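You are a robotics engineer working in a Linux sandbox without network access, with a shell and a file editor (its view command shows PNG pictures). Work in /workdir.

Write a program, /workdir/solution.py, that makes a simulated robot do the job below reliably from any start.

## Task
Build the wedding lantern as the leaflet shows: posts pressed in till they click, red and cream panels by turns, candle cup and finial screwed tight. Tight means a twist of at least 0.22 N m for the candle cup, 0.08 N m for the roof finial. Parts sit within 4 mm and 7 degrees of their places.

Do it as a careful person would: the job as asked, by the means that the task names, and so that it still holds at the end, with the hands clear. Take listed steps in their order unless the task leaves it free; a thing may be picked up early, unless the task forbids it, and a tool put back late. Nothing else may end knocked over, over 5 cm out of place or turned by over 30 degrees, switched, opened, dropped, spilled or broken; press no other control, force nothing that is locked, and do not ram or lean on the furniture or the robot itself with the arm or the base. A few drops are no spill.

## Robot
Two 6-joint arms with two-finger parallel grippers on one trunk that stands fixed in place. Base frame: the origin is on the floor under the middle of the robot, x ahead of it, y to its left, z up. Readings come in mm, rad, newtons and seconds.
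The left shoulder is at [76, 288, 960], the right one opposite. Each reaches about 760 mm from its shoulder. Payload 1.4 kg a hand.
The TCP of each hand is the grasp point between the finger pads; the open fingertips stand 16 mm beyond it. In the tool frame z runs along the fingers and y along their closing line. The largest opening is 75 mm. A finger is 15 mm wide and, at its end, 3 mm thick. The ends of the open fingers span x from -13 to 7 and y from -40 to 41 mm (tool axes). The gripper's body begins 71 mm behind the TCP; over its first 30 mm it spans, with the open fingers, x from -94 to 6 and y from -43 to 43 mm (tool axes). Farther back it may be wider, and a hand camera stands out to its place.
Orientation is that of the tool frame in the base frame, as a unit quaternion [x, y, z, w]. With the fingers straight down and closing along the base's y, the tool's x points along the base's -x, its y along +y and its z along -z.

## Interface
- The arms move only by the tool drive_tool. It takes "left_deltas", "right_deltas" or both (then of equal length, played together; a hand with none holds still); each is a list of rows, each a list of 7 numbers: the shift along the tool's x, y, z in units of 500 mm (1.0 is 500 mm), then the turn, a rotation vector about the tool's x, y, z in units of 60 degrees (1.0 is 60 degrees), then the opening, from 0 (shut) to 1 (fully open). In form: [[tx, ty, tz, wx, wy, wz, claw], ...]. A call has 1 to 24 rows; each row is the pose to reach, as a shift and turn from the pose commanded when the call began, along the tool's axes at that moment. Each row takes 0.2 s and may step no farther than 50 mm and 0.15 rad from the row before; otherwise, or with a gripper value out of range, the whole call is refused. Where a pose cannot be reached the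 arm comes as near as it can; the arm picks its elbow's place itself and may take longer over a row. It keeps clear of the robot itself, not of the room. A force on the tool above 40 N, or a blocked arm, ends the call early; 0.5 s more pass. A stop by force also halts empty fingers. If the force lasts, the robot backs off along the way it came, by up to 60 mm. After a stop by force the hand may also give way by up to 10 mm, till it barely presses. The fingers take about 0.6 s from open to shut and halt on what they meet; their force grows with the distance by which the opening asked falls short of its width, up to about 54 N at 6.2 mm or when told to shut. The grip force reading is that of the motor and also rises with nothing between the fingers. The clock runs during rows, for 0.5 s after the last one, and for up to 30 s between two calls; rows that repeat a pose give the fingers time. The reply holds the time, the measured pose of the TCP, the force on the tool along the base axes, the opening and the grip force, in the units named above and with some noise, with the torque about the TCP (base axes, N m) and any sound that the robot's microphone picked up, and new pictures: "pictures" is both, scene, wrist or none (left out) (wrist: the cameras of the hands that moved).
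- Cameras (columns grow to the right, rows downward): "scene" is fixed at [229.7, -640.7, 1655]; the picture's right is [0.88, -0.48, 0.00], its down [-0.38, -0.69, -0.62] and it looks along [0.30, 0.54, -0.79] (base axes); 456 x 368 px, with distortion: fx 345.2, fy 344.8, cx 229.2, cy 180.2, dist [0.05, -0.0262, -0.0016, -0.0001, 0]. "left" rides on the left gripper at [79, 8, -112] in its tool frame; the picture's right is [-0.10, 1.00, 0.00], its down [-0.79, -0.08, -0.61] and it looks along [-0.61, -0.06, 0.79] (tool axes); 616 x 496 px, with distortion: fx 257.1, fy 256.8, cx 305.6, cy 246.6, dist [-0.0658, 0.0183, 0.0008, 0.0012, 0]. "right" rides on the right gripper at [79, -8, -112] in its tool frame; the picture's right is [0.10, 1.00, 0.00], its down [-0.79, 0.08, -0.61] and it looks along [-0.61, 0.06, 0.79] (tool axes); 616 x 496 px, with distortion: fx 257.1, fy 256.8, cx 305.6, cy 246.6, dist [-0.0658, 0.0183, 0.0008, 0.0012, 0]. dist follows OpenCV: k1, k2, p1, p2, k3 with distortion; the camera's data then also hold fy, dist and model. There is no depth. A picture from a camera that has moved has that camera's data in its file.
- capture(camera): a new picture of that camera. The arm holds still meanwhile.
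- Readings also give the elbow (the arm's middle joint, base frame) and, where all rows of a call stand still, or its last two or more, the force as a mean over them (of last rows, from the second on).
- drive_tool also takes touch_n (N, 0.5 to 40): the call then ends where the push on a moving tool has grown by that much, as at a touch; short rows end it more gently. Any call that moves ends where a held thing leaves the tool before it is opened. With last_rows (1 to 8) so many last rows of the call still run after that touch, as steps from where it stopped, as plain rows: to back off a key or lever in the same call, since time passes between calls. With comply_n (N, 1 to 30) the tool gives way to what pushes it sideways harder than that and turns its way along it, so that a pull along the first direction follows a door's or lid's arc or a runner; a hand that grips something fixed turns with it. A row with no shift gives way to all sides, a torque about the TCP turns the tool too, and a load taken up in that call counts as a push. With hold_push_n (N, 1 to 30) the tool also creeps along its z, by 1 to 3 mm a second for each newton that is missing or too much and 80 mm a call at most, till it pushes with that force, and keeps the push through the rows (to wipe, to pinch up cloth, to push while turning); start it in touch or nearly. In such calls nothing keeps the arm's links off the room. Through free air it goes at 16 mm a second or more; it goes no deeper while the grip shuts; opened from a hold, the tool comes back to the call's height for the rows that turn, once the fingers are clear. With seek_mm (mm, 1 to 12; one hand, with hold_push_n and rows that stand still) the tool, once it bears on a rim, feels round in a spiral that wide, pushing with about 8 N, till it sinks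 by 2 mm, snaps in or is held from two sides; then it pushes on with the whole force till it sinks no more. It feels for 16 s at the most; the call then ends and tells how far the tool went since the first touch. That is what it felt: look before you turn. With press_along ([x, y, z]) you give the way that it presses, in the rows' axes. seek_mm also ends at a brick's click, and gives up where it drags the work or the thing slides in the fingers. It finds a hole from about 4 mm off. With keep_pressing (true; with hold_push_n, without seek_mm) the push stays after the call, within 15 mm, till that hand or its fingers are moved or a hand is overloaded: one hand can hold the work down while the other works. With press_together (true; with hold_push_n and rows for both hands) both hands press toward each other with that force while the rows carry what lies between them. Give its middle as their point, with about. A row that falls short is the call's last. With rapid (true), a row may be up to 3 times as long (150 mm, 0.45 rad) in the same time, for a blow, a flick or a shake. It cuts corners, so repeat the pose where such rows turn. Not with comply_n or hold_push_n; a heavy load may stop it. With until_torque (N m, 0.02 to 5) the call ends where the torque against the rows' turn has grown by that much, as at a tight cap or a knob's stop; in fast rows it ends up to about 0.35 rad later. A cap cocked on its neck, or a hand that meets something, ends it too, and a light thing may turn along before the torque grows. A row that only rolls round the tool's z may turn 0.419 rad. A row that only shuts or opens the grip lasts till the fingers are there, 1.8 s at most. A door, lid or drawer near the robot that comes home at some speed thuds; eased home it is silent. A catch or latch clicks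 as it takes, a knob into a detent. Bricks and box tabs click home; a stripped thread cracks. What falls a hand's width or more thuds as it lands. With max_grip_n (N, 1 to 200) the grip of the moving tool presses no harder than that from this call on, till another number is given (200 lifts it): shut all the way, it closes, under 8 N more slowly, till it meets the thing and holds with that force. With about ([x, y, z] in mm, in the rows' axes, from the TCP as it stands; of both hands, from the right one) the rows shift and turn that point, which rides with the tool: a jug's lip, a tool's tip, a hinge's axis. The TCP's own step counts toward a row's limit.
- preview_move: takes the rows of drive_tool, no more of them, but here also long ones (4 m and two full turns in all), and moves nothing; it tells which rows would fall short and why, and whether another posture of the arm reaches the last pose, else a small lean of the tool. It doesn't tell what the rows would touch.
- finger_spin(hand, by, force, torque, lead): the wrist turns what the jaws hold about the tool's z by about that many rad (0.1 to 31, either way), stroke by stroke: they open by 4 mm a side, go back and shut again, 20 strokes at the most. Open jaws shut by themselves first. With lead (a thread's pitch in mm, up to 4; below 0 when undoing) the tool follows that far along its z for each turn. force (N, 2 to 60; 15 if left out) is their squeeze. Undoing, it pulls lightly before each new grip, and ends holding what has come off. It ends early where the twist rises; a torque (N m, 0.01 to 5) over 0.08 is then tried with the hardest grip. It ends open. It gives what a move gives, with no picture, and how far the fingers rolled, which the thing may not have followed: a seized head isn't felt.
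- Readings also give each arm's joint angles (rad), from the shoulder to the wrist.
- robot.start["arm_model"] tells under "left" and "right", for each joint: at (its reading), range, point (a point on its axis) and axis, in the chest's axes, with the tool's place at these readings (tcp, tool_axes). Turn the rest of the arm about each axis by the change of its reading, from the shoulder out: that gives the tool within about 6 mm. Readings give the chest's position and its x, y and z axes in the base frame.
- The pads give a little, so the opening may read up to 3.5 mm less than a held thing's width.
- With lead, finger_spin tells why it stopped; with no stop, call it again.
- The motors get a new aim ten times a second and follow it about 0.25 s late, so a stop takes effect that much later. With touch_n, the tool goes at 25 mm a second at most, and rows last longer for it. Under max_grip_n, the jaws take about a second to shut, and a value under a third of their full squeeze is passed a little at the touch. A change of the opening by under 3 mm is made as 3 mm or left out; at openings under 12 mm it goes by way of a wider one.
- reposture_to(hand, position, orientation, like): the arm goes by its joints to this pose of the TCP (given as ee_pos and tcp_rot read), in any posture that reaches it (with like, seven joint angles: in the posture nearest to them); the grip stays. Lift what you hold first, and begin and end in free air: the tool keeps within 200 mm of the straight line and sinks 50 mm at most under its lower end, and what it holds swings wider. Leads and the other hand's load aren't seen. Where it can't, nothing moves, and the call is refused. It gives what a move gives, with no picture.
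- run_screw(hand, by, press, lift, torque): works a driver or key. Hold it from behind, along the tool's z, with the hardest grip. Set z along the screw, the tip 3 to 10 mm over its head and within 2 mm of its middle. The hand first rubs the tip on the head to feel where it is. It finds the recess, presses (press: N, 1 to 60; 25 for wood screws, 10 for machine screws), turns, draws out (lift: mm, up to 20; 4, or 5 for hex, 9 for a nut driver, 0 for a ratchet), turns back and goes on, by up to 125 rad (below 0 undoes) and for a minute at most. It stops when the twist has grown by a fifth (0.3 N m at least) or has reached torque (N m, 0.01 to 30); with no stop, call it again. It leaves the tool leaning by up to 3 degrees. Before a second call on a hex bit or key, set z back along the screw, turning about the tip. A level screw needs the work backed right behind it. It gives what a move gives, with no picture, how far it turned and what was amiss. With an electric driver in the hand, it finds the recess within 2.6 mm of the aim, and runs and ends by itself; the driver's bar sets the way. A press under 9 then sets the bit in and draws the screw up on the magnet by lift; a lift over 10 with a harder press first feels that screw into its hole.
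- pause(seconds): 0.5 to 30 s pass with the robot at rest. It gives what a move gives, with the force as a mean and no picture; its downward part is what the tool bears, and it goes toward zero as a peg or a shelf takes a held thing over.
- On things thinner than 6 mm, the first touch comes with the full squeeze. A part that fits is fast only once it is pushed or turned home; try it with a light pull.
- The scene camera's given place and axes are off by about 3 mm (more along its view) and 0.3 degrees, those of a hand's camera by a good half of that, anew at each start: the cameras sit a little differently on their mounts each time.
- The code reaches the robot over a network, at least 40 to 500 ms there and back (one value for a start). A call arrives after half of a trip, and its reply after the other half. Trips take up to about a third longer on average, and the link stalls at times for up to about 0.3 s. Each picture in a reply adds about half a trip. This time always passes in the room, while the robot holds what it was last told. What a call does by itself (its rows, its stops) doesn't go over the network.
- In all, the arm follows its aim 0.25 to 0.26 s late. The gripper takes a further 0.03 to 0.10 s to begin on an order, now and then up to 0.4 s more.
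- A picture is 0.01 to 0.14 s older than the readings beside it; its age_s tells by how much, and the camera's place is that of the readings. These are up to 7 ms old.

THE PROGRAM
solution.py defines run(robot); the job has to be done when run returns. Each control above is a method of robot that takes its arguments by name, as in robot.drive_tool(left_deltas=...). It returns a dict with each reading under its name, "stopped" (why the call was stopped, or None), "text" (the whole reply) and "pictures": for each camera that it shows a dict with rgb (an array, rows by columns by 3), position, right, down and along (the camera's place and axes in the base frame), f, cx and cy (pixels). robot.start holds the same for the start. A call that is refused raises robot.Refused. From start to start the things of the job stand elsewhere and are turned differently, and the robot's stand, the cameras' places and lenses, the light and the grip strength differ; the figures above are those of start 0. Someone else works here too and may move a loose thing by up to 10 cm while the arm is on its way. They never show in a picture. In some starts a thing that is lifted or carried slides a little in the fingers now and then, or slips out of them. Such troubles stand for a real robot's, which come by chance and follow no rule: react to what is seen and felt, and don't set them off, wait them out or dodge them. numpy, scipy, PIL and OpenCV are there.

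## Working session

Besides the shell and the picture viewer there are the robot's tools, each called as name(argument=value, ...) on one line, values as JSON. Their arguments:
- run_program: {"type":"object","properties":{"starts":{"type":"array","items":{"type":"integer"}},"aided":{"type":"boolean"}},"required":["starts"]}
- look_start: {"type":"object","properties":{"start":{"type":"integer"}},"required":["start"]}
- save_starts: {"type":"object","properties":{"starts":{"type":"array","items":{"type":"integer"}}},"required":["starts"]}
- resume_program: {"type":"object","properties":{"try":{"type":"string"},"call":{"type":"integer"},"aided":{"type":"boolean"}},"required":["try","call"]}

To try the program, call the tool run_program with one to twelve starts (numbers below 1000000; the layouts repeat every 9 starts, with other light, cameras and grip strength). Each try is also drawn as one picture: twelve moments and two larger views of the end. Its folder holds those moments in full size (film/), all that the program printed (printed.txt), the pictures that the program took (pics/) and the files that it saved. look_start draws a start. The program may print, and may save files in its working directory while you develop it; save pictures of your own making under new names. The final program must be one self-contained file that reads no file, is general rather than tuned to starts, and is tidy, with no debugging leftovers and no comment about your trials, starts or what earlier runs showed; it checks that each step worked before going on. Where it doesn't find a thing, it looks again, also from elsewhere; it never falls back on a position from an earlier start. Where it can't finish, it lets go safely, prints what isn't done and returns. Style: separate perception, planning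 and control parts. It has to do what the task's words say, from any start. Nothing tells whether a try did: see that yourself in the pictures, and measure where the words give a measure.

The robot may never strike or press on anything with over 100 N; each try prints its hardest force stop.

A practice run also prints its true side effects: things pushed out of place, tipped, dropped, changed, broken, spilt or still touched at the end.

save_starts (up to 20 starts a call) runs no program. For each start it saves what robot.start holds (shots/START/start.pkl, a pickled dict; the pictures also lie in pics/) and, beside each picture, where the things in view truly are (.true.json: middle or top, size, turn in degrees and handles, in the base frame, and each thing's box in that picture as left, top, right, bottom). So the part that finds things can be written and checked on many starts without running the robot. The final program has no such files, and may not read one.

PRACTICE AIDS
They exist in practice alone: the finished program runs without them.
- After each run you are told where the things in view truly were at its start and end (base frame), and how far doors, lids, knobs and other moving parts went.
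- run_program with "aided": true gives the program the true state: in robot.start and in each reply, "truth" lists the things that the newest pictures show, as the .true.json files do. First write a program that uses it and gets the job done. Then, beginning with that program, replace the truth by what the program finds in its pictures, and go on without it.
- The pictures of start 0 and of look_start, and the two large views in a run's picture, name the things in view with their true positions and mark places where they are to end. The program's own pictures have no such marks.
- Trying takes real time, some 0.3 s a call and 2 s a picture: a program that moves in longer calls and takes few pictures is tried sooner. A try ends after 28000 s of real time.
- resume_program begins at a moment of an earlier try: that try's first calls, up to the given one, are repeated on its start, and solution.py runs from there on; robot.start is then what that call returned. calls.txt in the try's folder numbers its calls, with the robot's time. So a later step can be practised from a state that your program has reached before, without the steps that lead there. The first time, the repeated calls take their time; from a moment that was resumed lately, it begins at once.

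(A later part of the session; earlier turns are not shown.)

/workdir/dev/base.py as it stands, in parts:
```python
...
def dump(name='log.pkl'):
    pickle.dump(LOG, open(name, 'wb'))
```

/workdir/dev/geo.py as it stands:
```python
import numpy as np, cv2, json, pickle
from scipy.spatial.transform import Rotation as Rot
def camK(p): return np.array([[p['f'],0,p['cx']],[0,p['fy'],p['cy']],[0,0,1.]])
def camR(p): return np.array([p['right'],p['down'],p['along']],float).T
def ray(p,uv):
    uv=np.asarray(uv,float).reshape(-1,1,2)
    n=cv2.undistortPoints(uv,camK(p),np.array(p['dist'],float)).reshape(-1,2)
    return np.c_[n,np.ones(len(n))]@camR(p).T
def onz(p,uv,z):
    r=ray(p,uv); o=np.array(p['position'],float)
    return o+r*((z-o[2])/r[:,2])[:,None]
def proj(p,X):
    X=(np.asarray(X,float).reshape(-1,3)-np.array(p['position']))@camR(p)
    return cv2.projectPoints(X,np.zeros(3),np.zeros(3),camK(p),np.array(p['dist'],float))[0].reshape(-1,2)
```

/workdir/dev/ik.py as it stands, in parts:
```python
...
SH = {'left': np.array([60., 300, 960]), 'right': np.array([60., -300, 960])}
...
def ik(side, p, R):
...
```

View /workdir/view/a.png

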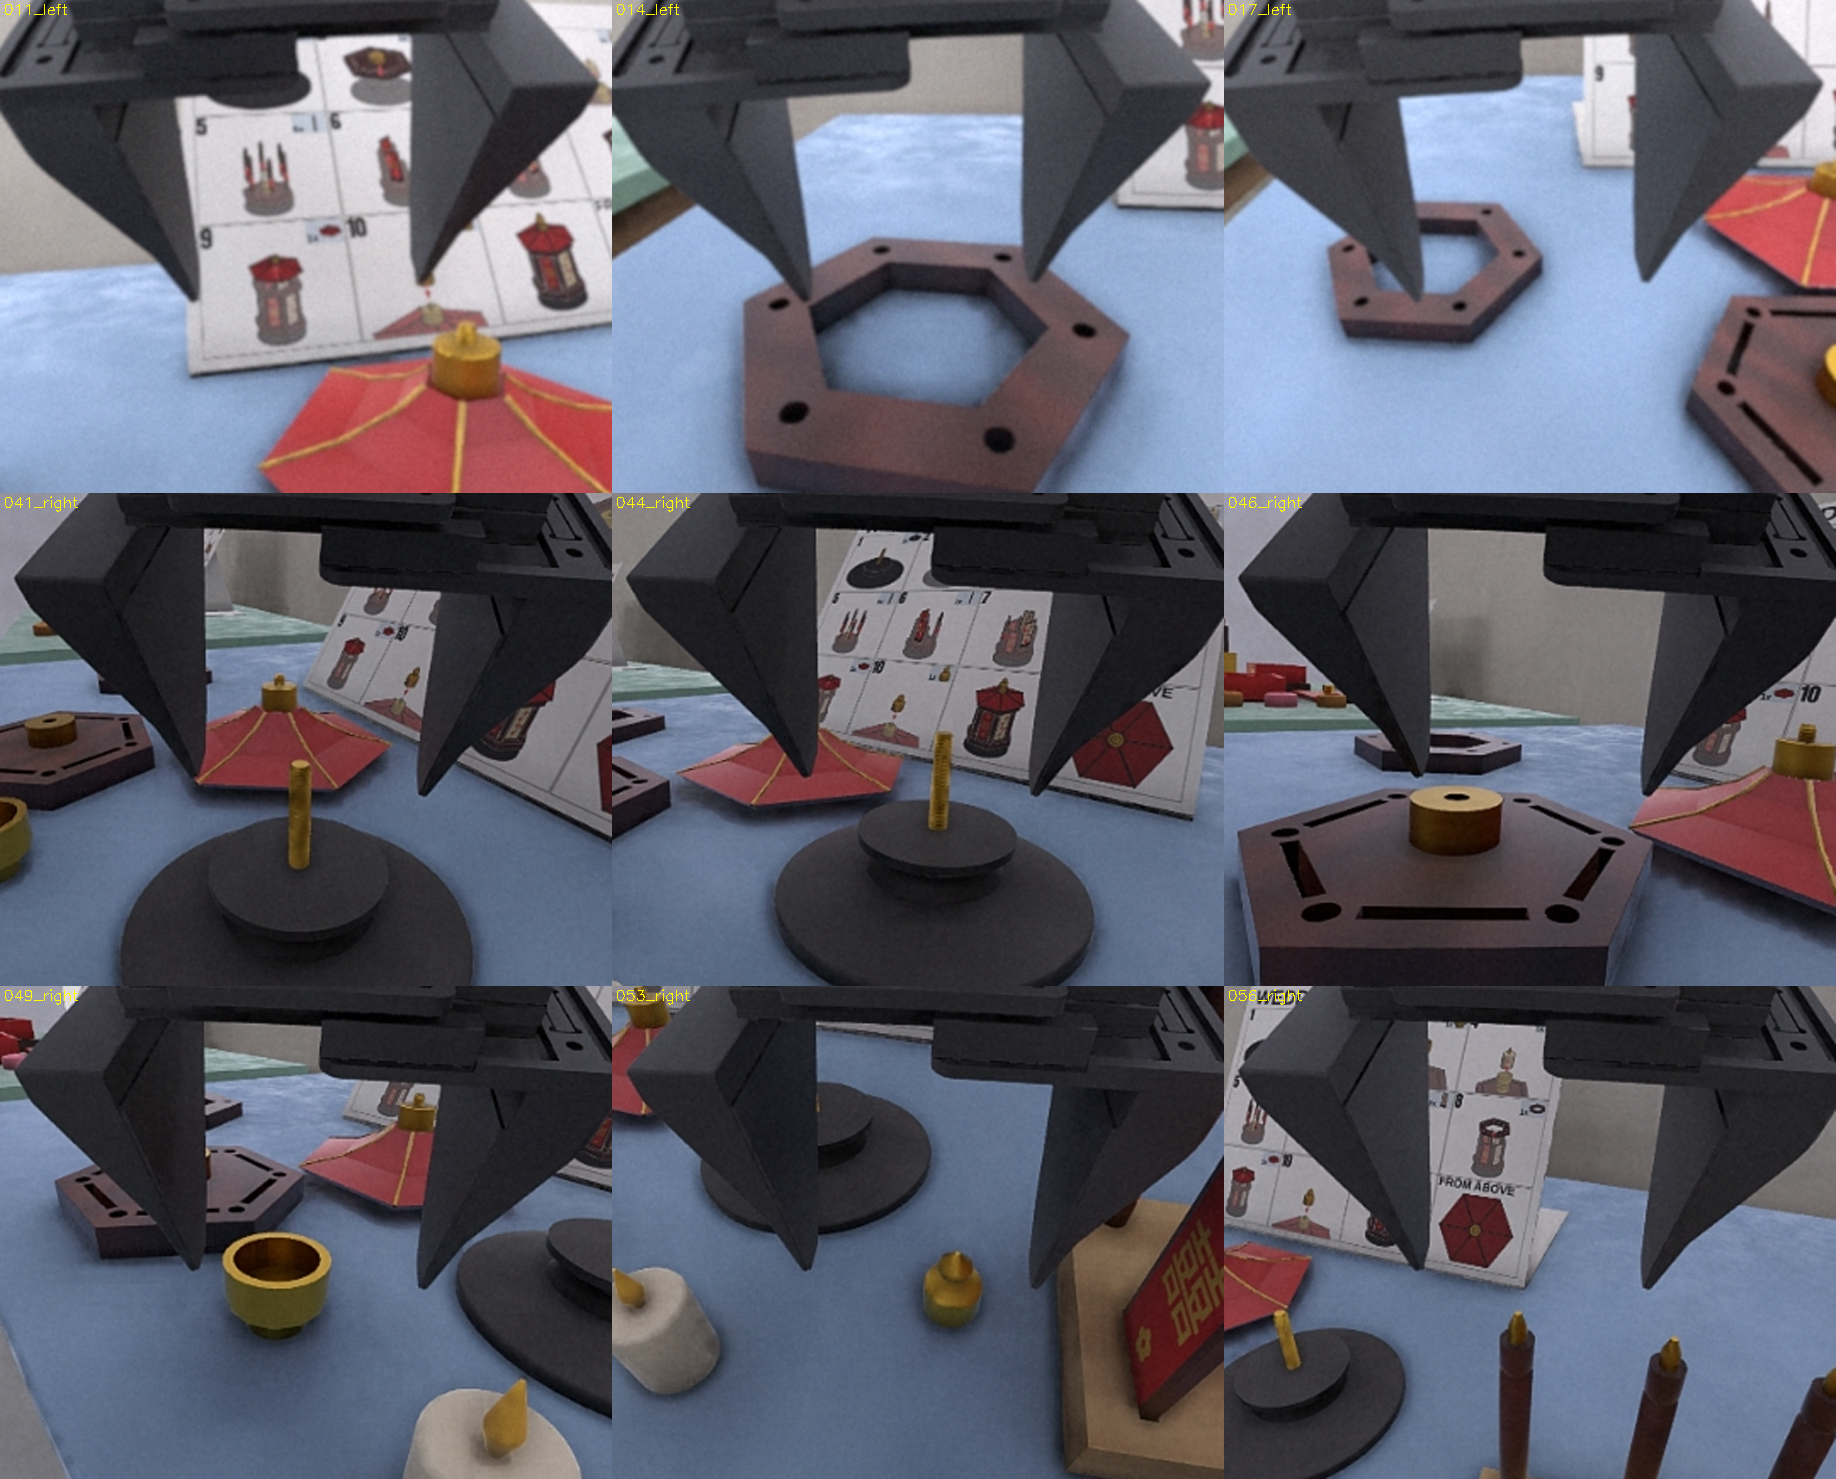

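```bash
cd /workdir/dev; cat > boxfit.py <<'E'
# camera error from truth boxes (dev only)
import pickle, sys, numpy as np, cv2
from geo import *
from ik import fk, SH
from scipy.optimize import least_squares
np.set_printoptions(precision=2, suppress=True, linewidth=200)
def corners(t):
    s=np.array(t['size'])/2
    c=np.array([[a,b,d] for a in(-1,1) for b in(-1,1) for d in(-1,1)])*s
    return c@Rot.from_euler('z',t['yaw'],degrees=True).as_matrix().T+t['centre']
log=pickle.load(open(sys.argv[1],'rb'))
e=[e for e in log if e['reply'].get('pictures')][20]
print(e['reply']['truth'])
p=e['reply']['pictures'][e['side']]
for t in e['reply']['truth']:
    uv=proj(p,corners(t)); print(t['name'],t.get('box'),uv.min(0),uv.max(0))
p=pickle.load(open('../shots/0/start.pkl','rb'))['pictures']['scene']
for t in json.load(open('../shots/0/pics/000_scene.true.json'))['things']:
    uv=proj(p,corners(t)); print(t['name'],t.get('box'),uv.min(0),uv.max(0))
E
python3 boxfit.py ../runs/003_start0/log.pkl | cut -c1-900; cd ..;  python3 dev/sheet.py 3 46 -k 120 250 420 440 -s 5 -c 1
```

```text
[{'name': 'lantern deck', 'centre': [533.0, 154.0, 756.0], 'size': [148.0, 128.0, 33.0], 'yaw': -98.0, 'tilt': 0, 'foot_top_z': [740.0, 773.0]}, {'name': 'battery candle', 'centre': [460.0, -56.0, 768.0], 'size': [31.0, 31.0, 57.0], 'yaw': -119.0, 'tilt': 0, 'foot_top_z': [740.0, 797.0]}, {'name': 'wedding panel', 'centre': [477.0, -225.0, 803.0], 'size': [5.0, 40.0, 116.0], 'yaw': -90.0, 'tilt': 0, 'foot_top_z': [745.0, 861.0]}, {'name': 'blossom panel', 'centre': [476.0, -387.0, 803.0], 'size': [5.0, 40.0, 116.0], 'yaw': -90.0, 'tilt': 0, 'foot_top_z': [745.0, 861.0]}, {'name': 'wedding panel', 'centre': [477.0, -279.0, 803.0], 'size': [5.0, 40.0, 116.0], 'yaw': -90.0, 'tilt': 0, 'foot_top_z': [745.0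, 861.0]}, {'name': 'blossom panel', 'centre': [476.0, -441.0, 803.0], 'size': [5.0, 40.0, 116.0], 'yaw': -90.0, 'tilt': 0, 'foot_top_z': [745.0, 861.0]}, {'name': 'wedding panel', 'centre'
lantern deck None [-3.59e+13 -2.67e+06] [1.43e+07 1.13e+13]
battery candle None [ -9.53 182.26] [100.23 302.52]
wedding panel None [319.31  83.09] [382.63 287.71]
blossom panel None [470.47 127.68] [574.31 272.27]
wedding panel None [378.79 101.33] [463.69 281.88]
blossom panel None [506.67 136.45] [616.4  268.87]
wedding panel None [428.16 116.16] [524.4  276.33]
blossom panel None [537.2  143.11] [651.59 265.58]
lantern crown None [  931.4 -9295.9] [54379.47    99.88]
lantern roof None [-3285882.78  -221579.64] [2261534.54 1464778.06]
candle cup None [-4818.51   246.78] [-164.82  775.92]
lantern post None [374.54 -48.91] [528.56 339.1 ]
lantern post None [458.49   5.3 ] [639.33 323.39]
lantern post None [520.44  39.27] [718.2  310.38]
lantern post None [570.6   59.79] [789.93 301.46]
lantern post None [612.44  73.86] [854.49 294.61]
lantern deck [176, 137, 217, 169] [173.61 128.49] [221.24 172.75]
battery candle [199, 194, 210, 209] [198.61 189.  ] [210.03 207.61]
wedding panel [229, 219, 243, 244] [229.02 217.59] [242.99 245.65]
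blossom panel [259, 270, 277, 294] [257.84 267.68] [276.09 294.43]
wedding panel [238, 235, 254, 260] [238.14 233.1 ] [253.38 260.83]
blossom panel [273, 289, 290, 303] [268.88 286.86] [288.93 312.91]
wedding panel [248, 252, 265, 276] [247.52 249.87] [264.16 277.16]
blossom panel [282, 311, 304, 333] [280.39 307.79] [302.43 332.96]
lantern crown [185, 95, 222, 121] [183.25  90.56] [225.5  123.95]
lantern roof [211, 118, 256, 147] [206.85 101.42] [262.18 153.92]
candle cup [195, 171, 207, 184] [194.46 169.04] [208.52 185.35]
lantern post [254, 208, 262, 232] [253.46 203.94] [262.76 233.22]
lantern post [264, 223, 272, 247] [263.12 218.97] [273.84 247.8 ]
lantern post [275, 239, 285, 262] [273.09 235.2 ] [285.38 263.46]
lantern post [286, 257, 297, 280] [284.03 252.44] [298.11 280.  ]
lantern post [298, 275, 310, 297] [295.72 271.  ] [311.82 297.68]
```

View /workdir/view/a.png

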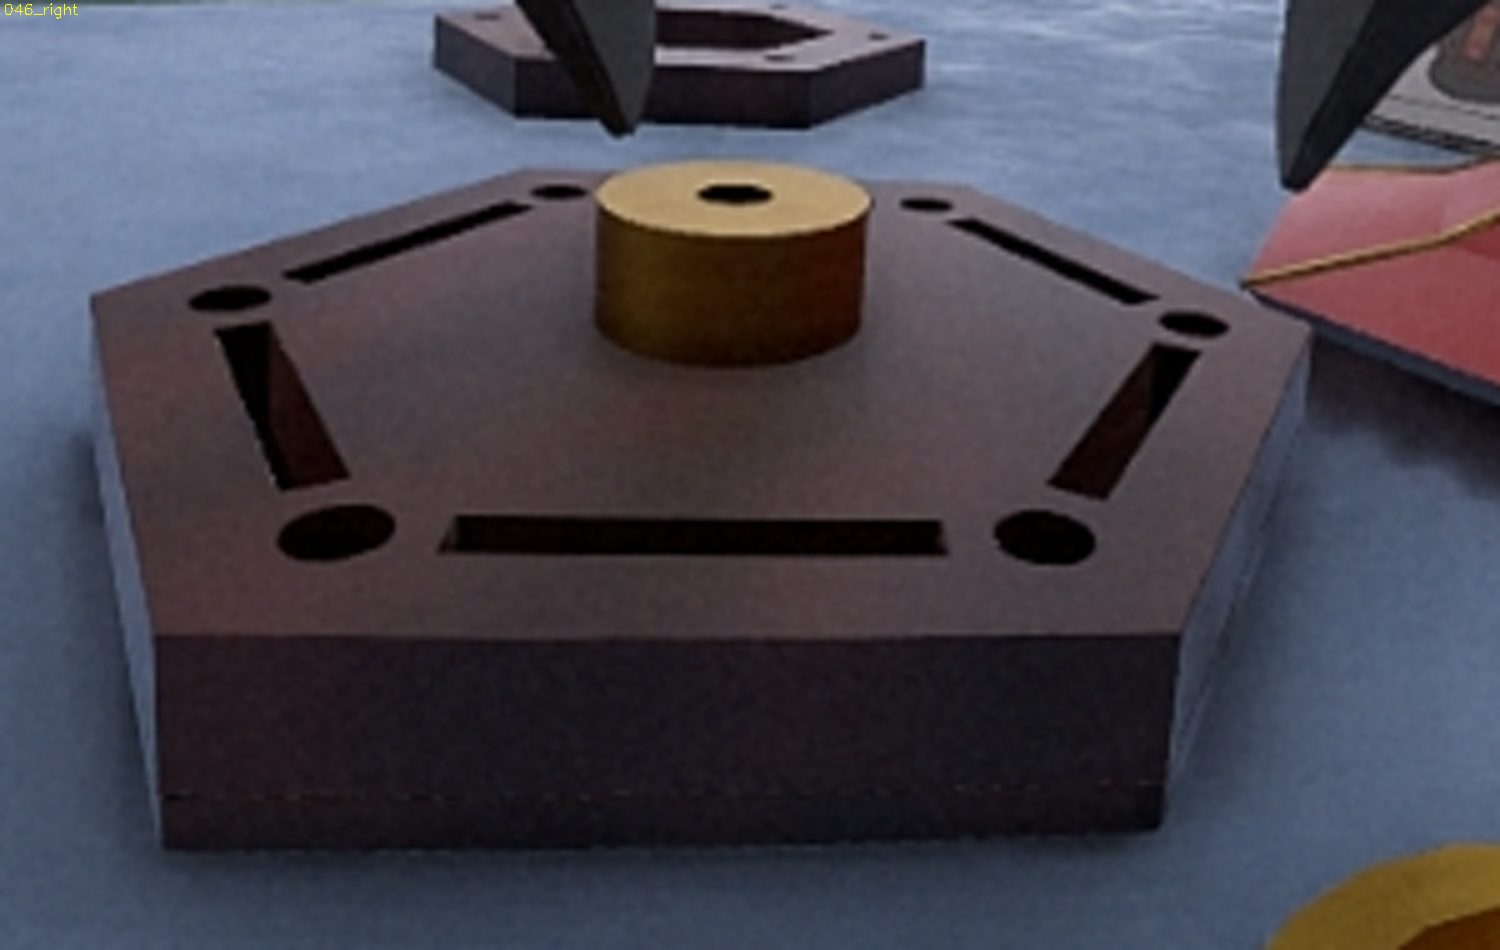

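```bash
cd /workdir/dev; cat > edge.py <<'E'
import numpy as np, cv2
from scipy.spatial.transform import Rotation as Rot
from scipy.spatial import ConvexHull
def pose(R=np.eye(3), p=(0,0,0)):
    T=np.eye(4); T[:3,:3]=R; T[:3,3]=p; return T
def rot(v): return cv2.Rodrigues(np.asarray(v,float))[0]
def flat(x,y,z,yaw=0): return pose(rot([0,0,yaw]),(x,y,z))
def inv(T): return pose(T[:3,:3].T,-T[:3,:3].T@T[:3,3])
def move(T,X): return np.asarray(X,float)@T[:3,:3].T+T[:3,3]
def unit(v): return v/np.maximum(np.linalg.norm(v,axis=-1,keepdims=True),1e-12)
class View:
    def __init__(s,pic):
        s.rgb=pic['rgb']; s.f=np.array([pic['f'],pic['fy']]); s.c=np.array([pic['cx'],pic['cy']]); s.dist=np.array(pic['dist'],float)
        s.T=pose(Rot.from_matrix(np.array([pic['right'],pic['down'],pic['along']],float).T).as_matrix(),pic['position'])
        s.img=cv2.GaussianBlur(s.rgb.astype(np.float32),(0,0),0.7); s._m=None
    def pix(s,X):
        z=np.maximum(X[...,2],1e-3); x=X[...,0]/z; y=X[...,1]/z; r=np.minimum(x*x+y*y,4)
        k1,k2,p1,p2,_=s.dist; g=1+k1*r+k2*r*r
        return np.stack([x*g+2*p1*x*y+p2*(r+2*x*x),y*g+p1*(r+2*y*y)+2*p2*x*y],-1)*s.f+s.c
    def rays(s,uv):
        K=np.array([[s.f[0],0,s.c[0]],[0,s.f[1],s.c[1]],[0,0,1]])
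        n=cv2.undistortPoints(np.asarray(uv,float).reshape(-1,1,2),K,s.dist).reshape(-1,2)
        return np.c_[n,np.ones(len(n))]
    def maps(s):
        if s._m is None:
            g=cv2.GaussianBlur(s.img,(0,0),0.8)
            gx=cv2.Sobel(g,-1,1,0,scale=1/8); gy=cv2.Sobel(g,-1,0,1,scale=1/8)
            a,b,c=(gx*gx).sum(2),(gx*gy).sum(2),(gy*gy).sum(2); m=[]
            for k in range(12):
                co,si=np.cos(k*np.pi/12),np.sin(k*np.pi/12)
                al=np.sqrt(np.maximum(a*co*co+2*b*co*si+c*si*si,0)); ac=np.sqrt(np.maximum(a+c-al*al,0))
                v=np.maximum(al-1.5*ac,0); m.append(cv2.GaussianBlur((v/(v+5)).astype(np.float32),(0,0),1.0))
            s._m=np.array(m)
        return s._m
def planes(pts):
    return np.unique(np.round(ConvexHull(pts).equations,6),axis=0)
def ring(r,z,n=24,a0=0):
    a=a0+np.arange(n)*2*np.pi/n; return np.c_[r*np.cos(a),r*np.sin(a),np.full(n,z)]
def hidden(E,o,X,short=0.6,grow=0):
    d=X-o; L=np.linalg.norm(d,axis=1); d=d/L[:,None]
    den=d@E[:,:3].T; num=-(E[:,:3]@o+E[:,3]-grow)
    t=num/np.where(np.abs(den)<1e-9,1e-9,den)
    t0=np.where(den<0,t,0).max(1); t1=np.where(den>=0,t,1e9).min(1)
    return (t0<t1)&(t0<L-short)
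class Shape:
    def __init__(s): s.P=[]; s.D=[]; s.solids=[]; s.cones=[]
    def line(s,a,b,n):
        a,b=np.array(a,float),np.array(b,float); k=(np.arange(n)+1)/(n+1)
        s.P.append(a+k[:,None]*(b-a)); s.D.append(np.tile(unit(b-a),(n,1))); return s
    def loop(s,V,n):
        for a,b in zip(V,np.roll(V,-1,0)): s.line(a,b,n)
        return s
    def circle(s,r,z,n,c=(0,0)):
        P=ring(1,0,n); s.P.append(P*r+[c[0],c[1],z]); s.D.append(np.c_[-P[:,1],P[:,0],P[:,2]]); return s
    def cone(s,r0,z0,r1,z1,n,solid=True):
        s.cones.append((r0,z0,r1,z1,n))
        if solid: s.solids.append(np.r_[ring(max(r0,.01),z0),ring(max(r1,.01),z1)])
        return s
    def solid(s,V): s.solids.append(np.array(V,float)); return s
    def samples(s,o):
        P=list(s.P); D=list(s.D)
        for r0,z0,r1,z1,n in s.cones:
            sl=(r1-r0)/(z1-z0); c=np.clip((r0+sl*(o[2]-z0))/np.hypot(o[0],o[1]),-1,1)
            for sg in(-1,1):
                a=np.arctan2(o[1],o[0])+sg*np.arccos(c); e=np.array([np.cos(a),np.sin(a),0])
                A=e*r0+[0,0,z0]; B=e*r1+[0,0,z1]; k=(np.arange(n)+1)/(n+1)
                P.append(A+k[:,None]*(B-A)); D.append(np.tile(unit(B-A),(n,1)))
        return np.vstack(P),np.vstack(D)
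    def visible(s,o,P):
        v=np.ones(len(P),bool)
        for V in s.solids: v&=~hidden(planes(V),o,P,0.3,-0.15)
        return v
def normals(view,M,P,D):
    X=move(M,P); uv=view.pix(X); t=unit(view.pix(move(M,P+0.3*D))-uv)
    return uv,np.c_[-t[:,1],t[:,0]],X[:,2]
def search(view,uv,n,reach):
    k=np.arange(-reach-1,reach+1.01,0.5); t=np.c_[-n[:,1],n[:,0]]; prof=0
    for o in(-1,0,1):
        g=(uv+o*t)[:,None]+k[None,:,None]*n[:,None]
        prof=prof+cv2.remap(view.img,g[...,0].astype(np.float32),g[...,1].astype(np.float32),cv2.INTER_CUBIC,borderMode=cv2.BORDER_REPLICATE)/3
    G=np.linalg.norm(prof[:,2:]-prof[:,:-2],axis=2); k=k[1:-1]
    peak=(G[:,1:-1]>=G[:,2:])&(G[:,1:-1]>G[:,:-2])
    sc=peak*np.sqrt(G[:,1:-1])*np.exp(-0.5*(k[1:-1]/reach)**2*1.5)
    i=sc.argmax(1)+1; r=np.arange(len(uv)); a,b,c=G[r,i-1],G[r,i],G[r,i+1]
    d=k[i]+0.25*(a-c)/np.minimum(a-2*b+c,-1e-6)
    return np.clip(d,-reach,reach),b*(sc.max(1)>0)
def coarse(view,uv,n,w=40,rolls=(-6,-4,-2,0,2,4,6),scales=(1,)):
    m=np.pad(view.maps(),((0,0),(w,w),(w,w))); best=(-1,); c=uv.mean(0); H,W=view.rgb.shape[:2]
    for a in np.radians(rolls):
      for sc in scales:
        Q=np.array([[np.cos(a),-np.sin(a)],[np.sin(a),np.cos(a)]]); p=np.round((uv-c)@Q.T*sc+c).astype(int); nn=n@Q.T
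        b=np.round(np.arctan2(nn[:,1],nn[:,0])/np.pi*12).astype(int)%12; acc=np.zeros((2*w+1,2*w+1),np.float32)
        for (x,y),k in zip(p,b):
            if 0<=x<W and 0<=y<H: acc+=m[k,y:y+2*w+1,x:x+2*w+1]
        y,x=np.unravel_index(acc.argmax(),acc.shape)
        if acc[y,x]>best[0]: best=(acc[y,x],(uv-c)@Q.T*sc+c+[x-w,y-w])
    return best[1],best[0]/len(uv)
def draw(view,uvs,out,scale=4,pad=25):
    al=np.vstack([u for u,_ in uvs]); H,W=view.rgb.shape[:2]
    x0,y0=np.maximum(al.min(0)-pad,0).astype(int); x1,y1=np.minimum(al.max(0)+pad,[W,H]).astype(int)
    im=cv2.resize(view.rgb[y0:y1,x0:x1,::-1],None,fx=scale,fy=scale,interpolation=cv2.INTER_CUBIC)
    for u,col in uvs:
        for p in u: cv2.circle(im,tuple(np.round(((p-[x0,y0]+.5)*scale-.5)*16).astype(int).tolist()),20,col,-1,cv2.LINE_AA,4)
    im=im[::-1,::-1].copy()
    if out: cv2.imwrite(out,im)
    return im
E
cat > t.py <<'E'
from edge import *
import pickle
np.set_printoptions(precision=2, suppress=True, linewidth=200)
log=[e for e in pickle.load(open('../runs/003_start0/log.pkl','rb')) if e['reply'].get('pictures')]
for i,e in enumerate(log): print(i,e['side'],e['p'],end=' | ')
e=log[26]; v=View(e['reply']['pictures']['right']); print(e['p'])
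def px(x,y): return [615-(120+(x+.5)/5-.5),495-(250+(y+.5)/5-.5)]
uv=np.array([px(*p) for p in [(157,635),(1180,633),(1312,325),(965,185),(520,169),(90,297)]])
V=ring(74,0,6)
n=v.rays(uv)[:,:2]
ok,r,t=cv2.solvePnP(V,n,np.eye(3),None,flags=cv2.SOLVEPNP_IPPE); r,t=cv2.solvePnPRefineLM(V,n,np.eye(3),None,r,t)
M=pose(rot(r),t.ravel()); print(v.pix(move(M,V))-uv); print(v.T@M)
C=inv(M)
def back(p,z=0):
    d=v.rays([px(*p)])[0]@C[:3,:3].T; X=C[:3,3]+d*(z-C[2,3])/d[2]; return X,np.hypot(*X[:2])
for p in [(337,533),(278,540),(395,525),(1045,537),(230,298),(440,552),(948,553),(455,516),(940,519)]: print(back(p))
for z in (-18,-20,-22): print(z,back((163,848),z),back((1162,828),z))
for z in (13,14,15,16): print(z,back((734,194),z),back((596,197),z),back((872,203),z),back((698,194),z))
E
python3 t.py
```

```text
0 left [ 780.  170. 1040.] | 1 left [790. 170. 960.] | 2 left [770. 170. 900.] | 3 left [770.  70. 960.] | 4 left [750.  70. 890.] | 5 left [680. 180. 850.] | 6 left [640. 200. 830.] | 7 left [640. 361. 820.] | 8 left [661. 361. 800.] | 9 left [600. 361. 800.] | 10 left [540. 300. 850.] | 11 left [533. 154. 820.] | 12 left [520. 154. 800.] | 13 left [540. 154. 830.] | 14 left [480. 170. 830.] | 15 left [493.  36. 820.] | 16 left [480.  46. 790.] | 17 left [450.  46. 790.] | 18 right [ 770. -110. 1040.] | 19 right [ 780. -110.  960.] | 20 right [ 750. -110.  880.] | 21 right [750. -30. 960.] | 22 right [740. -30. 880.] | 23 right [598. -70. 850.] | 24 right [598. -70. 830.] | 25 right [598. -70. 830.] | 26 right [560. -70. 830.] | 27 right [560. 100. 850.] | 28 right [540. 140. 810.] | 29 right [490.  30. 830.] | 30 right [485.  30. 795.] | 31 right [460. -56. 850.] | 32 right [450. -56. 825.] | 33 right [ 480. -130.  825.] | 34 right [ 490. -140.  800.] | 35 right [ 490.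 -140.  920.] | 36 right [ 548. -226.  920.] | 37 right [ 548. -280.  905.] | 38 right [ 460. -250.  920.] | 39 right [ 400. -250.  900.] | 40 right [ 400. -300.  900.] | [560. -70. 830.]Traceback (most recent call last):
  File "/workdir/dev/t.py", line 11, in <module>
    ok,r,t=cv2.solvePnP(V,n,np.eye(3),None,flags=cv2.SOLVEPNP_IPPE); r,t=cv2.solvePnPRefineLM(V,n,np.eye(3),None,r,t)
           ~~~~~~~~~~~~^^^^^^^^^^^^^^^^^^^^^^^^^^^^^^^^^^^^^^^^^^^^
cv2.error: OpenCV(4.12.0) /io/opencv/modules/calib3d/src/solvepnp.cpp:835: error: (-215:Assertion failed) ( (npoints >= 4) || (npoints == 3 && flags == SOLVEPNP_ITERATIVE && useExtrinsicGuess) || (npoints >= 3 && flags == SOLVEPNP_SQPNP) ) && npoints == std::max(ipoints.checkVector(2, CV_32F), ipoints.checkVector(2, CV_64F)) in function 'solvePnPGeneric'
```

```bash
cd /workdir/dev; sed -i 's/^for i,e in enumerate(log).*//; s/log\[26\]/log[28]/; s/n=v.rays(uv)\[:,:2\]/n=v.rays(uv)[:,:2].copy()/' t.py; python3 t.py
```

```text
[540. 140. 810.]
[[ 0.16 -0.11]
 [-0.24  0.12]
 [ 0.32 -0.12]
 [ 0.53  0.07]
 [-0.82 -0.04]
 [ 0.02  0.09]]
[[ -0.92   0.39  -0.06 533.29]
 [ -0.39  -0.92  -0.04 168.44]
 [ -0.07  -0.02   1.   774.64]
 [  0.     0.     0.     1.  ]]
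(array([58.06, -0.28, -0.  ]), np.float64(58.05656639572021))
(array([61.2, -3.3,  0. ]), np.float64(61.28678129978513))
(array([54.76,  2.64,  0.  ]), np.float64(54.82663043003983))
(array([28.88, 50.28,  0.  ]), np.float64(57.98214459630406))
(array([ 28.32, -51.32,   0.  ]), np.float64(58.61872088255072))
(array([55.89,  8.64,  0.  ]), np.float64(56.551726692909455))
(array([35.31, 43.94,  0.  ]), np.float64(56.36992806361651))
(array([51.17,  5.69,  0.  ]), np.float64(51.486394755590624))
(array([30.6 , 41.17,  0.  ]), np.float64(51.29399487773819))
-18 (array([ 73.3 ,  -1.18, -18.  ]), np.float64(73.3115195598422)) (array([ 35.83,  64.08, -18.  ]), np.float64(73.41178587988058))
-20 (array([ 71.86,  -3.29, -20.  ]), np.float64(71.93556809947724)) (array([ 33.4 ,  63.67, -20.  ]), np.float64(71.90456268452006))
-22 (array([ 70.42,  -5.4 , -22.  ]), np.float64(70.62530532159401)) (array([ 30.98,  63.27, -22.  ]), np.float64(70.45072702187))
13 (array([-6.86, -4.34, 13.  ]), np.float64(8.115442617269476)) (array([  4.4 , -16.93,  13.  ]), np.float64(17.494019927992696)) (array([-13.74,  11.64,  13.  ]), np.float64(18.005424590455913)) (array([-4.16, -7.9 , 13.  ]), np.float64(8.93035807729773))
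14 (array([-3.88, -2.5 , 14.  ]), np.float64(4.612004320404643)) (array([  7.13, -14.81,  14.  ]), np.float64(16.437197980364562)) (array([-10.61,  13.13,  14.  ]), np.float64(16.881548484475697)) (array([-1.24, -5.98, 14.  ]), np.float64(6.107638782367778))
15 (array([-0.9 , -0.65, 15.  ]), np.float64(1.110416735293377)) (array([  9.86, -12.69,  15.  ]), np.float64(16.069938787830882)) (array([-7.48, 14.63, 15.  ]), np.float64(16.426552072109825)) (array([ 1.68, -4.06, 15.  ]), np.float64(4.392859827448328))
16 (array([ 2.08,  1.19, 16.  ]), np.float64(2.397443075019586)) (array([ 12.59, -10.56,  16.  ]), np.float64(16.438524837642767)) (array([-4.34, 16.12, 16.  ]), np.float64(16.69521236506714)) (array([ 4.6 , -2.13, 16.  ]), np.float64(5.072789498090332))
```

```bash
cd /workdir/dev; cat > t2.py <<'E'
from edge import *
from ik import fk
import pickle
from scipy.optimize import least_squares
np.set_printoptions(precision=2, suppress=True, linewidth=200)
log=[e for e in pickle.load(open('../runs/003_start0/log.pkl','rb')) if e['reply'].get('pictures')]
masks={}
for sd in('left','right'):
    A=np.array([e['reply']['pictures'][sd]['rgb'] for e in log if e['side']==sd]).astype(np.float32)
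    m=(np.percentile(A.max(3),85,axis=0)<135).astype(np.uint8); m=cv2.morphologyEx(m,cv2.MORPH_OPEN,np.ones((3,3)))
    masks[sd]=cv2.dilate(m,np.ones((9,9)))
cv2.imwrite('../view/a.png',np.hstack([masks['left'],masks['right']])*255)
pickle.dump(masks,open('masks.pkl','wb'))
def deck():
    s=Shape(); s.loop(ring(74,18,6),10).loop(ring(74,0,6),6).solid(np.r_[ring(74,0,6),ring(74,18,6)])
    for k in range(6):
        c=ring(58,18,6)[k]; s.circle(4.4,18,8,c[:2]); Q=rot([0,0,np.pi/3*k+np.pi/6])
        for w in(-2.8,2.8): s.line(Q@[50.23+w,-20.5,18],Q@[50.23+w,20.5,18],5)
    s.circle(16.2,33,24).circle(16.2,18,24).cone(16.2,18,16.2,33,3)
    return s
def crown():
    s=Shape(); s.loop(ring(74,16,6),10).loop(ring(74,0,6),6).solid(np.r_[ring(74,0,6),ring(74,16,6)]).loop(ring(46,16,6),8)
    for k in range(6): s.circle(3.5,16,8,ring(58,18,6)[k][:2])
    return s
things=[(deck(),flat(533,154,740,np.radians(-98))),(crown(),flat(661,361,740,np.radians(-98)))]
def gather(v,T,sd):
    PP=[];DD=[]
    for s,M in things:
        o=move(inv(M),T[:3,3]); P,D=s.samples(o); k=s.visible(o,P); P=move(M,P[k]); D=D[k]@M[:3,:3].T
        uv,n,z=normals(v,inv(T),P,D); k=(z>30)&(z<450)&(uv[:,0]>5)&(uv[:,0]<610)&(uv[:,1]>5)&(uv[:,1]<490)
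        k[k]&=masks[sd][uv[k,1].astype(int),uv[k,0].astype(int)]==0
        PP.append(P[k]);DD.append(D[k])
    return np.vstack(PP),np.vstack(DD)
def upd(T,x): return T@pose(rot(x[:3]),x[3:])
out={}
for i,e in enumerate(log):
    sd=e['side']; v=View(e['reply']['pictures'][sd]); T=v.T.copy()
    P,D=gather(v,T,sd)
    if len(P)<60: continue
    uv,n,z=normals(v,inv(T),P,D); tg,sc=coarse(v,uv,n,45,scales=(.88,.94,1,1.06,1.12))
    T=upd(T,least_squares(lambda x:np.r_[(v.pix(move(inv(upd(T,x)),P))-tg).ravel(),x[3:]*.3],np.zeros(6)).x)
    for reach in(8,8,6,4,3,2,2):
        P,D=gather(v,T,sd)
        if len(P)<20: break
        uv,n,z=normals(v,inv(T),P,D); d,g=search(v,uv,n,reach); tg=uv+n*d[:,None]
        r=least_squares(lambda x:np.r_[((v.pix(move(inv(upd(T,x)),P))-tg)*n).sum(1)*(g>4),x[3:]*.02],np.zeros(6),loss='cauchy',f_scale=reach/5); T=upd(T,r.x)
    inl=np.mean((np.abs(r.fun[:-3])<.6)&(g>4))
    q=np.delete(e['reply'][sd+'_joint angles'],2)
    E=pose(Rot.from_quat(e['reply'][sd+'_tcp_rot']).as_matrix(),e['reply'][sd+'_ee_pos']); Et=T@inv(v.T)@E; dd=inv(E)@Et
    print(i,sd,len(P),'%.2f %.2f'%(sc,inl),'q',q,'dTCP base',Et[:3,3]-E[:3,3],'tool',dd[:3,3],'rot tool',np.degrees(Rot.from_matrix(dd[:3,:3]).as_rotvec()))
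    out[i]=(T,inl)
pickle.dump(out,open('cams3.pkl','wb'))
E
python3 t2.py
```

```text
6 left 152 0.47 0.51 q [ 0.17  0.79  1.71 -0.39  1.57  0.  ] dTCP base [ -7.54   0.98 -10.56] tool [12.95 -0.32 -1.2 ] rot tool [ 0.02  4.36 -1.8 ]
7 left 168 0.55 0.88 q [-0.11  0.97  1.11  0.45  1.57 -0.  ] dTCP base [-4.32  1.56 -7.28] tool [7.58 2.01 3.56] rot tool [ 0.51  3.48 -1.86]
8 left 161 0.48 0.83 q [-0.1   1.24  0.63  0.74  1.57  0.  ] dTCP base [-12.78  -0.15 -11.15] tool [16.6   1.18  3.24] rot tool [ 0.32  4.29 -1.68]
9 left 161 0.60 0.92 q [-0.11  0.76  1.68 -0.09  1.57 -0.  ] dTCP base [-2.64 -0.54 -9.25] tool [ 8.46 -0.26  4.61] rot tool [ 0.33  3.44 -1.74]
10 left 350 0.52 0.83 q [-0.    0.73  1.36  0.71  1.57  0.  ] dTCP base [-5.    1.15 -1.69] tool [ 5.28  1.17 -0.13] rot tool [-0.09  3.41 -1.9 ]
11 left 344 0.53 0.79 q [0.3  0.91 1.13 0.83 1.57 0.  ] dTCP base [-3.53  7.15 -0.94] tool [ 5.54  5.78 -0.55] rot tool [-0.39  3.55 -1.96]
12 left 254 0.57 0.76 q [0.31 0.9  1.24 0.77 1.7  0.51] dTCP base [-3.69  7.29 -1.36] tool [2.35 7.9  0.79] rot tool [-1.95  3.01 -1.59]
13 left 249 0.64 0.67 q [ 0.29  0.96  1.01  0.95  1.45 -0.51] dTCP base [-3.26  7.42 -0.87] tool [ 7.61  2.7  -1.11] rot tool [ 1.18  3.   -2.37]
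14 left 383 0.55 0.82 q [ 0.3   0.41  2.09 -0.05  1.57  0.  ] dTCP base [-3.63  8.09 -8.32] tool [9.83 6.67 2.63] rot tool [-0.5   3.61 -1.61]
15 left 194 0.58 0.74 q [0.55 0.87 1.21 0.7  1.57 0.  ] dTCP base [-2.27 11.62 -4.32] tool [8.96 8.77 1.29] rot tool [-0.68  3.45 -1.36]
16 left 176 0.57 0.77 q [0.55 0.73 1.65 0.24 1.57 0.01] dTCP base [-2.04 11.95 -7.59] tool [10.62  9.21  2.63] rot tool [-0.62  3.78 -1.52]
17 left 159 0.55 0.79 q [ 0.58  0.58  2.1  -0.32  1.57  0.  ] dTCP base [ -0.97  14.57 -10.39] tool [13.52 11.7   1.22] rot tool [-0.42  4.1  -1.65]
23 right 291 0.58 0.90 q [0.41 0.94 1.05 0.53 1.57 0.  ] dTCP base [ -2.05  -8.53 -10.  ] tool [10.07 -7.02  5.13] rot tool [0.3  3.81 1.22]
24 right 200 0.57 0.91 q [ 0.35  1.03  0.94  0.63  1.25 -0.49] dTCP base [-4.   -8.42 -7.82] tool [11.98 -1.83  1.11] rot tool [-1.13  3.74  2.51]
26 right 268 0.62 0.86 q [0.43 0.72 1.63 0.01 1.57 0.01] dTCP base [ -1.82  -7.8  -12.38] tool [12.2  -6.34  5.33] rot tool [0.32 3.97 0.99]
27 right 348 0.48 0.92 q [0.68 0.99 1.1  0.18 1.57 0.  ] dTCP base [  0.96 -11.11 -15.45] tool [15.81 -9.31  5.14] rot tool [0.26 4.08 0.8 ]
28 right 307 0.42 0.33 q [0.74 1.11 1.02 0.14 1.58 0.  ] dTCP base [  1.35 -12.46 -14.44] tool [ 15.8  -10.11   3.69] rot tool [1.92 7.2  0.93]
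29 right 151 0.53 0.93 q [0.66 0.85 1.26 0.5  1.57 0.  ] dTCP base [  0.17 -13.52 -10.48] tool [ 12.25 -10.83   5.02] rot tool [0.51 4.02 1.27]
30 right 132 0.49 0.92 q [0.66 0.89 1.34 0.39 1.57 0.  ] dTCP base [  0.47 -14.76  -9.01] tool [ 12.03 -11.94   3.43] rot tool [0.71 3.96 1.34]
31 right 75 0.52 0.89 q [ 0.55  0.69  1.42  0.69  1.57 -0.  ] dTCP base [ -3.65 -11.29  -5.48] tool [10.35 -7.7   2.11] rot tool [0.73 3.73 1.67]
32 right 58 0.45 0.93 q [0.56 0.69 1.52 0.58 1.57 0.  ] dTCP base [ -3.16 -12.25  -4.46] tool [10.14 -8.71  1.11] rot tool [0.8  3.68 1.83]
33 right 261 0.59 0.93 q [0.39 0.82 1.28 0.87 1.57 0.  ] dTCP base [-1.61 -8.45 -1.16] tool [ 4.79 -7.23  0.33] rot tool [0.39 3.46 1.39]
34 right 148 0.49 0.97 q [0.35 0.87 1.28 0.82 1.61 0.25] dTCP base [-2.2  -5.53 -1.37] tool [ 2.91 -5.3   0.86] rot tool [1.2  3.28 1.08]
35 right 229 0.63 0.97 q [0.35 0.42 1.6  0.6  1.57 0.  ] dTCP base [-4.   -6.97 -7.17] tool [ 8.9  -5.17  3.17] rot tool [0.51 3.74 1.44]
36 right 81 0.65 0.99 q [ 0.15  0.56  1.38  0.67  1.57 -0.  ] dTCP base [-5.78 -8.87 -1.64] tool [ 6.91 -7.9  -2.16] rot tool [0.53 3.51 1.19]
38 right 180 0.63 0.98 q [ 0.12  0.36  1.63  0.79  1.57 -0.  ] dTCP base [-6.15 -2.57 -3.48] tool [ 7.23 -1.77  1.06] rot tool [0.22 3.51 1.58]
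39 right 207 0.59 0.94 q [ 0.14 -0.09  2.35  0.18  1.57  0.  ] dTCP base [-5.72 -3.06 -8.79] tool [10.31 -2.2   2.86] rot tool [0.48 3.6  1.65]
```

```bash
cd /workdir/dev; cat > t3.py <<'E'
from edge import *
from ik import fk, ik
import pickle
np.set_printoptions(precision=2, suppress=True, linewidth=200, formatter={'float':lambda x:'%6.2f'%x})
log=[e for e in pickle.load(open('../runs/003_start0/log.pkl','rb')) if e['reply'].get('pictures')]
out=pickle.load(open('cams3.pkl','rb'))
for i,(T,inl) in out.items():
    if inl<.6: continue
    e=log[i]; sd=e['side']; v=View(e['reply']['pictures'][sd])
    q=np.delete(e['reply'][sd+'_joint angles'],2)
    E=pose(Rot.from_quat(e['reply'][sd+'_tcp_rot']).as_matrix(),e['reply'][sd+'_ee_pos']); Et=T@inv(v.T)@E
    qt=ik(sd,Et[:3,3],Et[:3,:3]); C=inv(E)@v.T
    print(i,sd[0],q,np.degrees(qt-q),'pitch %5.1f'%np.degrees(np.pi-q[1:4].sum()),C[:3,3],np.degrees(Rot.from_matrix(C[:3,:3]).as_rotvec()))
E
python3 t3.py
```

```text
7 l [ -0.11   0.97   1.11   0.45   1.57  -0.00] [ -0.61   2.77  -5.03   5.70  -0.93   1.33] pitch  35.2 [ 79.46   7.16 -111.74] [-28.57 -31.47  91.81]
8 l [ -0.10   1.24   0.63   0.74   1.57   0.00] [ -0.42   3.43  -5.60   6.50  -0.62   1.33] pitch  30.2 [ 79.73   7.30 -111.75] [-28.57 -31.54  91.82]
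9 l [ -0.11   0.76   1.68  -0.09   1.57  -0.00] [ -0.24   1.84  -3.16   4.72  -0.57   1.53] pitch  45.2 [ 79.98   7.41 -111.69] [-28.46 -31.46  91.77]
10 l [ -0.00   0.73   1.36   0.71   1.57   0.00] [ -0.31   2.14  -3.90   5.05   0.04   1.71] pitch  20.0 [ 79.45   7.49 -111.71] [-28.45 -31.53  91.89]
11 l [  0.30   0.91   1.13   0.83   1.57   0.00] [ -0.76   2.55  -4.85   5.71   0.14   1.14] pitch  15.1 [ 79.30   7.24 -111.50] [-28.51 -31.31  91.84]
12 l [  0.31   0.90   1.24   0.77   1.70   0.51] [ -0.75   2.34  -4.10   5.42   0.09   1.24] pitch  13.0 [ 79.61   7.24 -111.53] [-28.53 -31.48  91.74]
13 l [  0.29   0.96   1.01   0.95   1.45  -0.51] [ -0.74   2.97  -5.61   5.88   0.25   1.14] pitch  13.0 [ 79.47   7.12 -111.63] [-28.55 -31.27  91.87]
14 l [  0.30   0.41   2.09  -0.05   1.57   0.00] [ -0.99   1.49  -1.98   4.00   0.03   0.80] pitch  39.7 [ 79.32   7.77 -111.38] [-28.42 -31.51  91.83]
15 l [  0.55   0.87   1.21   0.70   1.57   0.00] [ -0.96   1.83  -2.86   4.48   0.33   0.55] pitch  20.4 [ 79.42   7.36 -111.53] [-28.54 -31.40  91.91]
16 l [  0.55   0.73   1.65   0.24   1.57   0.01] [ -1.12   1.69  -2.29   4.38   0.05   0.57] pitch  30.1 [ 79.26   7.37 -111.62] [-28.51 -31.36  91.88]
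17 l [  0.58   0.58   2.10  -0.32   1.57   0.00] [ -1.79   1.13  -1.60   4.62  -0.69   0.38] pitch  45.0 [ 79.34   7.35 -112.02] [-28.37 -31.47  91.89]
23 r [  0.41   0.94   1.05   0.53   1.57   0.00] [ -0.78   3.17  -5.00   5.69  -0.19   0.48] pitch  35.4 [ 79.08  -7.07 -112.51] [-30.53 -27.92  81.19]
24 r [  0.35   1.03   0.94   0.63   1.25  -0.49] [ -0.55   3.74  -6.76   7.25   0.45   0.74] pitch  30.9 [ 79.35  -7.18 -112.10] [-30.55 -27.91  81.05]
26 r [  0.43   0.72   1.63   0.01   1.57   0.01] [ -0.79   2.22  -3.09   4.96  -0.22   0.36] pitch  45.0 [ 79.47  -6.96 -112.19] [-30.59 -27.93  81.18]
27 r [  0.68   0.99   1.10   0.18   1.57   0.00] [ -0.99   2.60  -3.78   5.40  -0.43   0.21] pitch  50.4 [ 79.40  -7.19 -111.93] [-30.65 -27.90  81.01]
29 r [  0.66   0.85   1.26   0.50   1.57   0.00] [ -1.21   2.51  -3.23   4.77  -0.09   0.26] pitch  30.1 [ 79.42  -7.11 -112.34] [-30.57 -27.86  81.01]
30 r [  0.66   0.89   1.34   0.39   1.57   0.00] [ -1.29   2.09  -2.92   4.65   0.01   0.23] pitch  30.0 [ 79.20  -7.21 -112.72] [-30.51 -27.82  81.09]
31 r [  0.55   0.69   1.42   0.69   1.57  -0.00] [ -0.94   1.71  -2.13   4.12   0.38   0.84] pitch  19.8 [ 79.20  -6.83 -112.11] [-30.59 -27.91  81.13]
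32 r [  0.56   0.69   1.52   0.58   1.57   0.00] [ -0.99   1.56  -2.10   4.15   0.33   0.81] pitch  19.7 [ 79.57  -7.08 -112.19] [-30.52 -27.91  81.09]
33 r [  0.39   0.82   1.28   0.87   1.57   0.00] [ -0.94   2.53  -4.21   5.12   0.23   0.48] pitch  10.1 [ 79.43  -7.22 -112.24] [-30.58 -27.77  81.14]
34 r [  0.35   0.87   1.28   0.82   1.61   0.25] [ -0.49   2.72  -4.56   5.26   0.21   0.69] pitch   9.8 [ 79.23  -7.14 -112.37] [-30.62 -27.87  81.16]
35 r [  0.35   0.42   1.60   0.60   1.57   0.00] [ -0.65   2.09  -2.51   4.08   0.10   0.88] pitch  29.7 [ 79.30  -7.29 -112.36] [-30.63 -27.83  81.07]
36 r [  0.15   0.56   1.38   0.67   1.57  -0.00] [ -0.97   1.58  -3.12   5.04  -0.02   0.38] pitch  30.3 [ 78.91  -7.23 -112.05] [-30.53 -27.78  81.16]
38 r [  0.12   0.36   1.63   0.79   1.57  -0.00] [ -0.35   1.91  -2.44   4.06   0.15   1.29] pitch  20.2 [ 79.39  -7.44 -111.81] [-30.74 -27.85  81.15]
39 r [  0.14  -0.09   2.35   0.18   1.57   0.00] [ -0.45   1.87  -1.20   2.88   0.11   1.29] pitch  39.7 [ 79.11  -7.22 -112.44] [-30.58 -27.81  81.12]
```

```bash
cd /workdir/dev; cat > dv.py <<'E'
from edge import *
import pickle
np.set_printoptions(precision=2, suppress=True, linewidth=200)
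log=[e for e in pickle.load(open('/workdir/runs/003_start0/log.pkl','rb')) if e['reply'].get('pictures')]
cams=pickle.load(open('/workdir/dev/cams3.pkl','rb'))
def V(i):
    v=View(log[i]['reply']['pictures'][log[i]['side']]); v.Tr=v.T.copy(); v.side=log[i]['side']
    if i in cams: v.T=cams[i][0]
    return v
def rect(v,c,w,z0,z1,s=6,grid=5):
    # picture resampled on the vertical plane through c that faces the camera
    d=unit(np.r_[np.array(c)-v.T[:2,3],0]); e=np.cross(d,[0,0,1])
    a=np.arange(-w,w,1/s); z=np.arange(z1,z0,-1/s)
    X=np.r_[c,0]+a[None,:,None]*e+z[:,None,None]*np.array([0,0,1.])
    uv=v.pix(move(inv(v.T),X)).astype(np.float32)
    im=cv2.remap(v.rgb,uv[...,0],uv[...,1],cv2.INTER_CUBIC)[...,::-1]; im=(255*(im/255.)**.6).astype(np.uint8).copy()
    for k in range(int(np.ceil((z0-740)/grid)*grid),int(z1-740),grid):
        y=int((z1-740-k)*s); cv2.line(im,(0,y),(10,y),(0,255,255)); cv2.putText(im,str(k),(12,y+4),0,.35,(0,255,255))
    for k in range(-int(w/grid)*grid,int(w),grid):
        x=int((k+w)*s); cv2.line(im,(x,im.shape[0]-10),(x,im.shape[0]),(0,255,255))
        if k%(2*grid)==0: cv2.putText(im,str(k),(x-8,im.shape[0]-12),0,.35,(0,255,255))
    return im
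def brass(v):
    r,g,b=[v.img[...,k] for k in range(3)]
    return (g>1.35*b+5)&(g>.62*r)&(r>g*.98)
def cat(ims,out='/workdir/view/a.png'):
    h=max(i.shape[0] for i in ims); cv2.imwrite(out,np.hstack([np.pad(i,((0,h-i.shape[0]),(0,4),(0,0))) for i in ims]))
E
cat > t4.py <<'E'
from dv import *
def tri(obs):
    A=np.zeros((3,3));b=np.zeros(3)
    for v,uv in obs:
        d=unit(v.rays([uv])[0]@v.T[:3,:3].T); Q=np.eye(3)-np.outer(d,d); A+=Q; b+=Q@v.T[:3,3]
    return np.linalg.solve(A,b)
def px(x,y,k): return [615-(130+((x-612*(k%3))+.5)/1.7-.5),495-(110+((y-493*(k//3))+.5)/1.7-.5)]
print('stud top',tri([(V(24),px(301,765,3)),(V(26),px(944,735,4)),(V(36),px(1281,1314,8))]))
print('stud base',tri([(V(24),px(299,864,3)),(V(26),px(938,827,4)),(V(36),px(1293,1366,8))]))
v=V(34); d=v.rays([px(958,1252,7)])[0]@v.T[:3,:3].T
for z in (770,775,780): print(v.T[:3,3]+d*(z-v.T[2,3])/d[2])
E
python3 t4.py
```

```text
stud top [600.58 -67.83 810.87]
stud base [599.03 -68.81 770.14]
[ 510.83 -158.57  770.  ]
[ 506.47 -158.54  775.  ]
[ 502.1  -158.52  780.  ]
```

```bash
cd /workdir/dev; cat > t5.py <<'E'
from dv import *
a=[rect(V(26),(600,-68),75,715,820,6),rect(V(30),(493,36),28,725,785,10)]
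b=[rect(V(39),(506,-158.5),20,730,785,10),rect(V(32),(460,-56),24,725,805,8),rect(V(39),(548,-226),15,745,890,5),rect(V(27),(678,81),90,720,812,4)]
cat(a,'/workdir/view/a.png'); cat(b,'/workdir/view/b.png')
A=cv2.imread('/workdir/view/a.png');B=cv2.imread('/workdir/view/b.png'); w=max(A.shape[1],B.shape[1])
cv2.imwrite('/workdir/view/a.png',np.vstack([np.pad(i,((0,0),(0,w-i.shape[1]),(0,0))) for i in(A,B)]))
E
python3 t5.py
```

```text
(no output)
```

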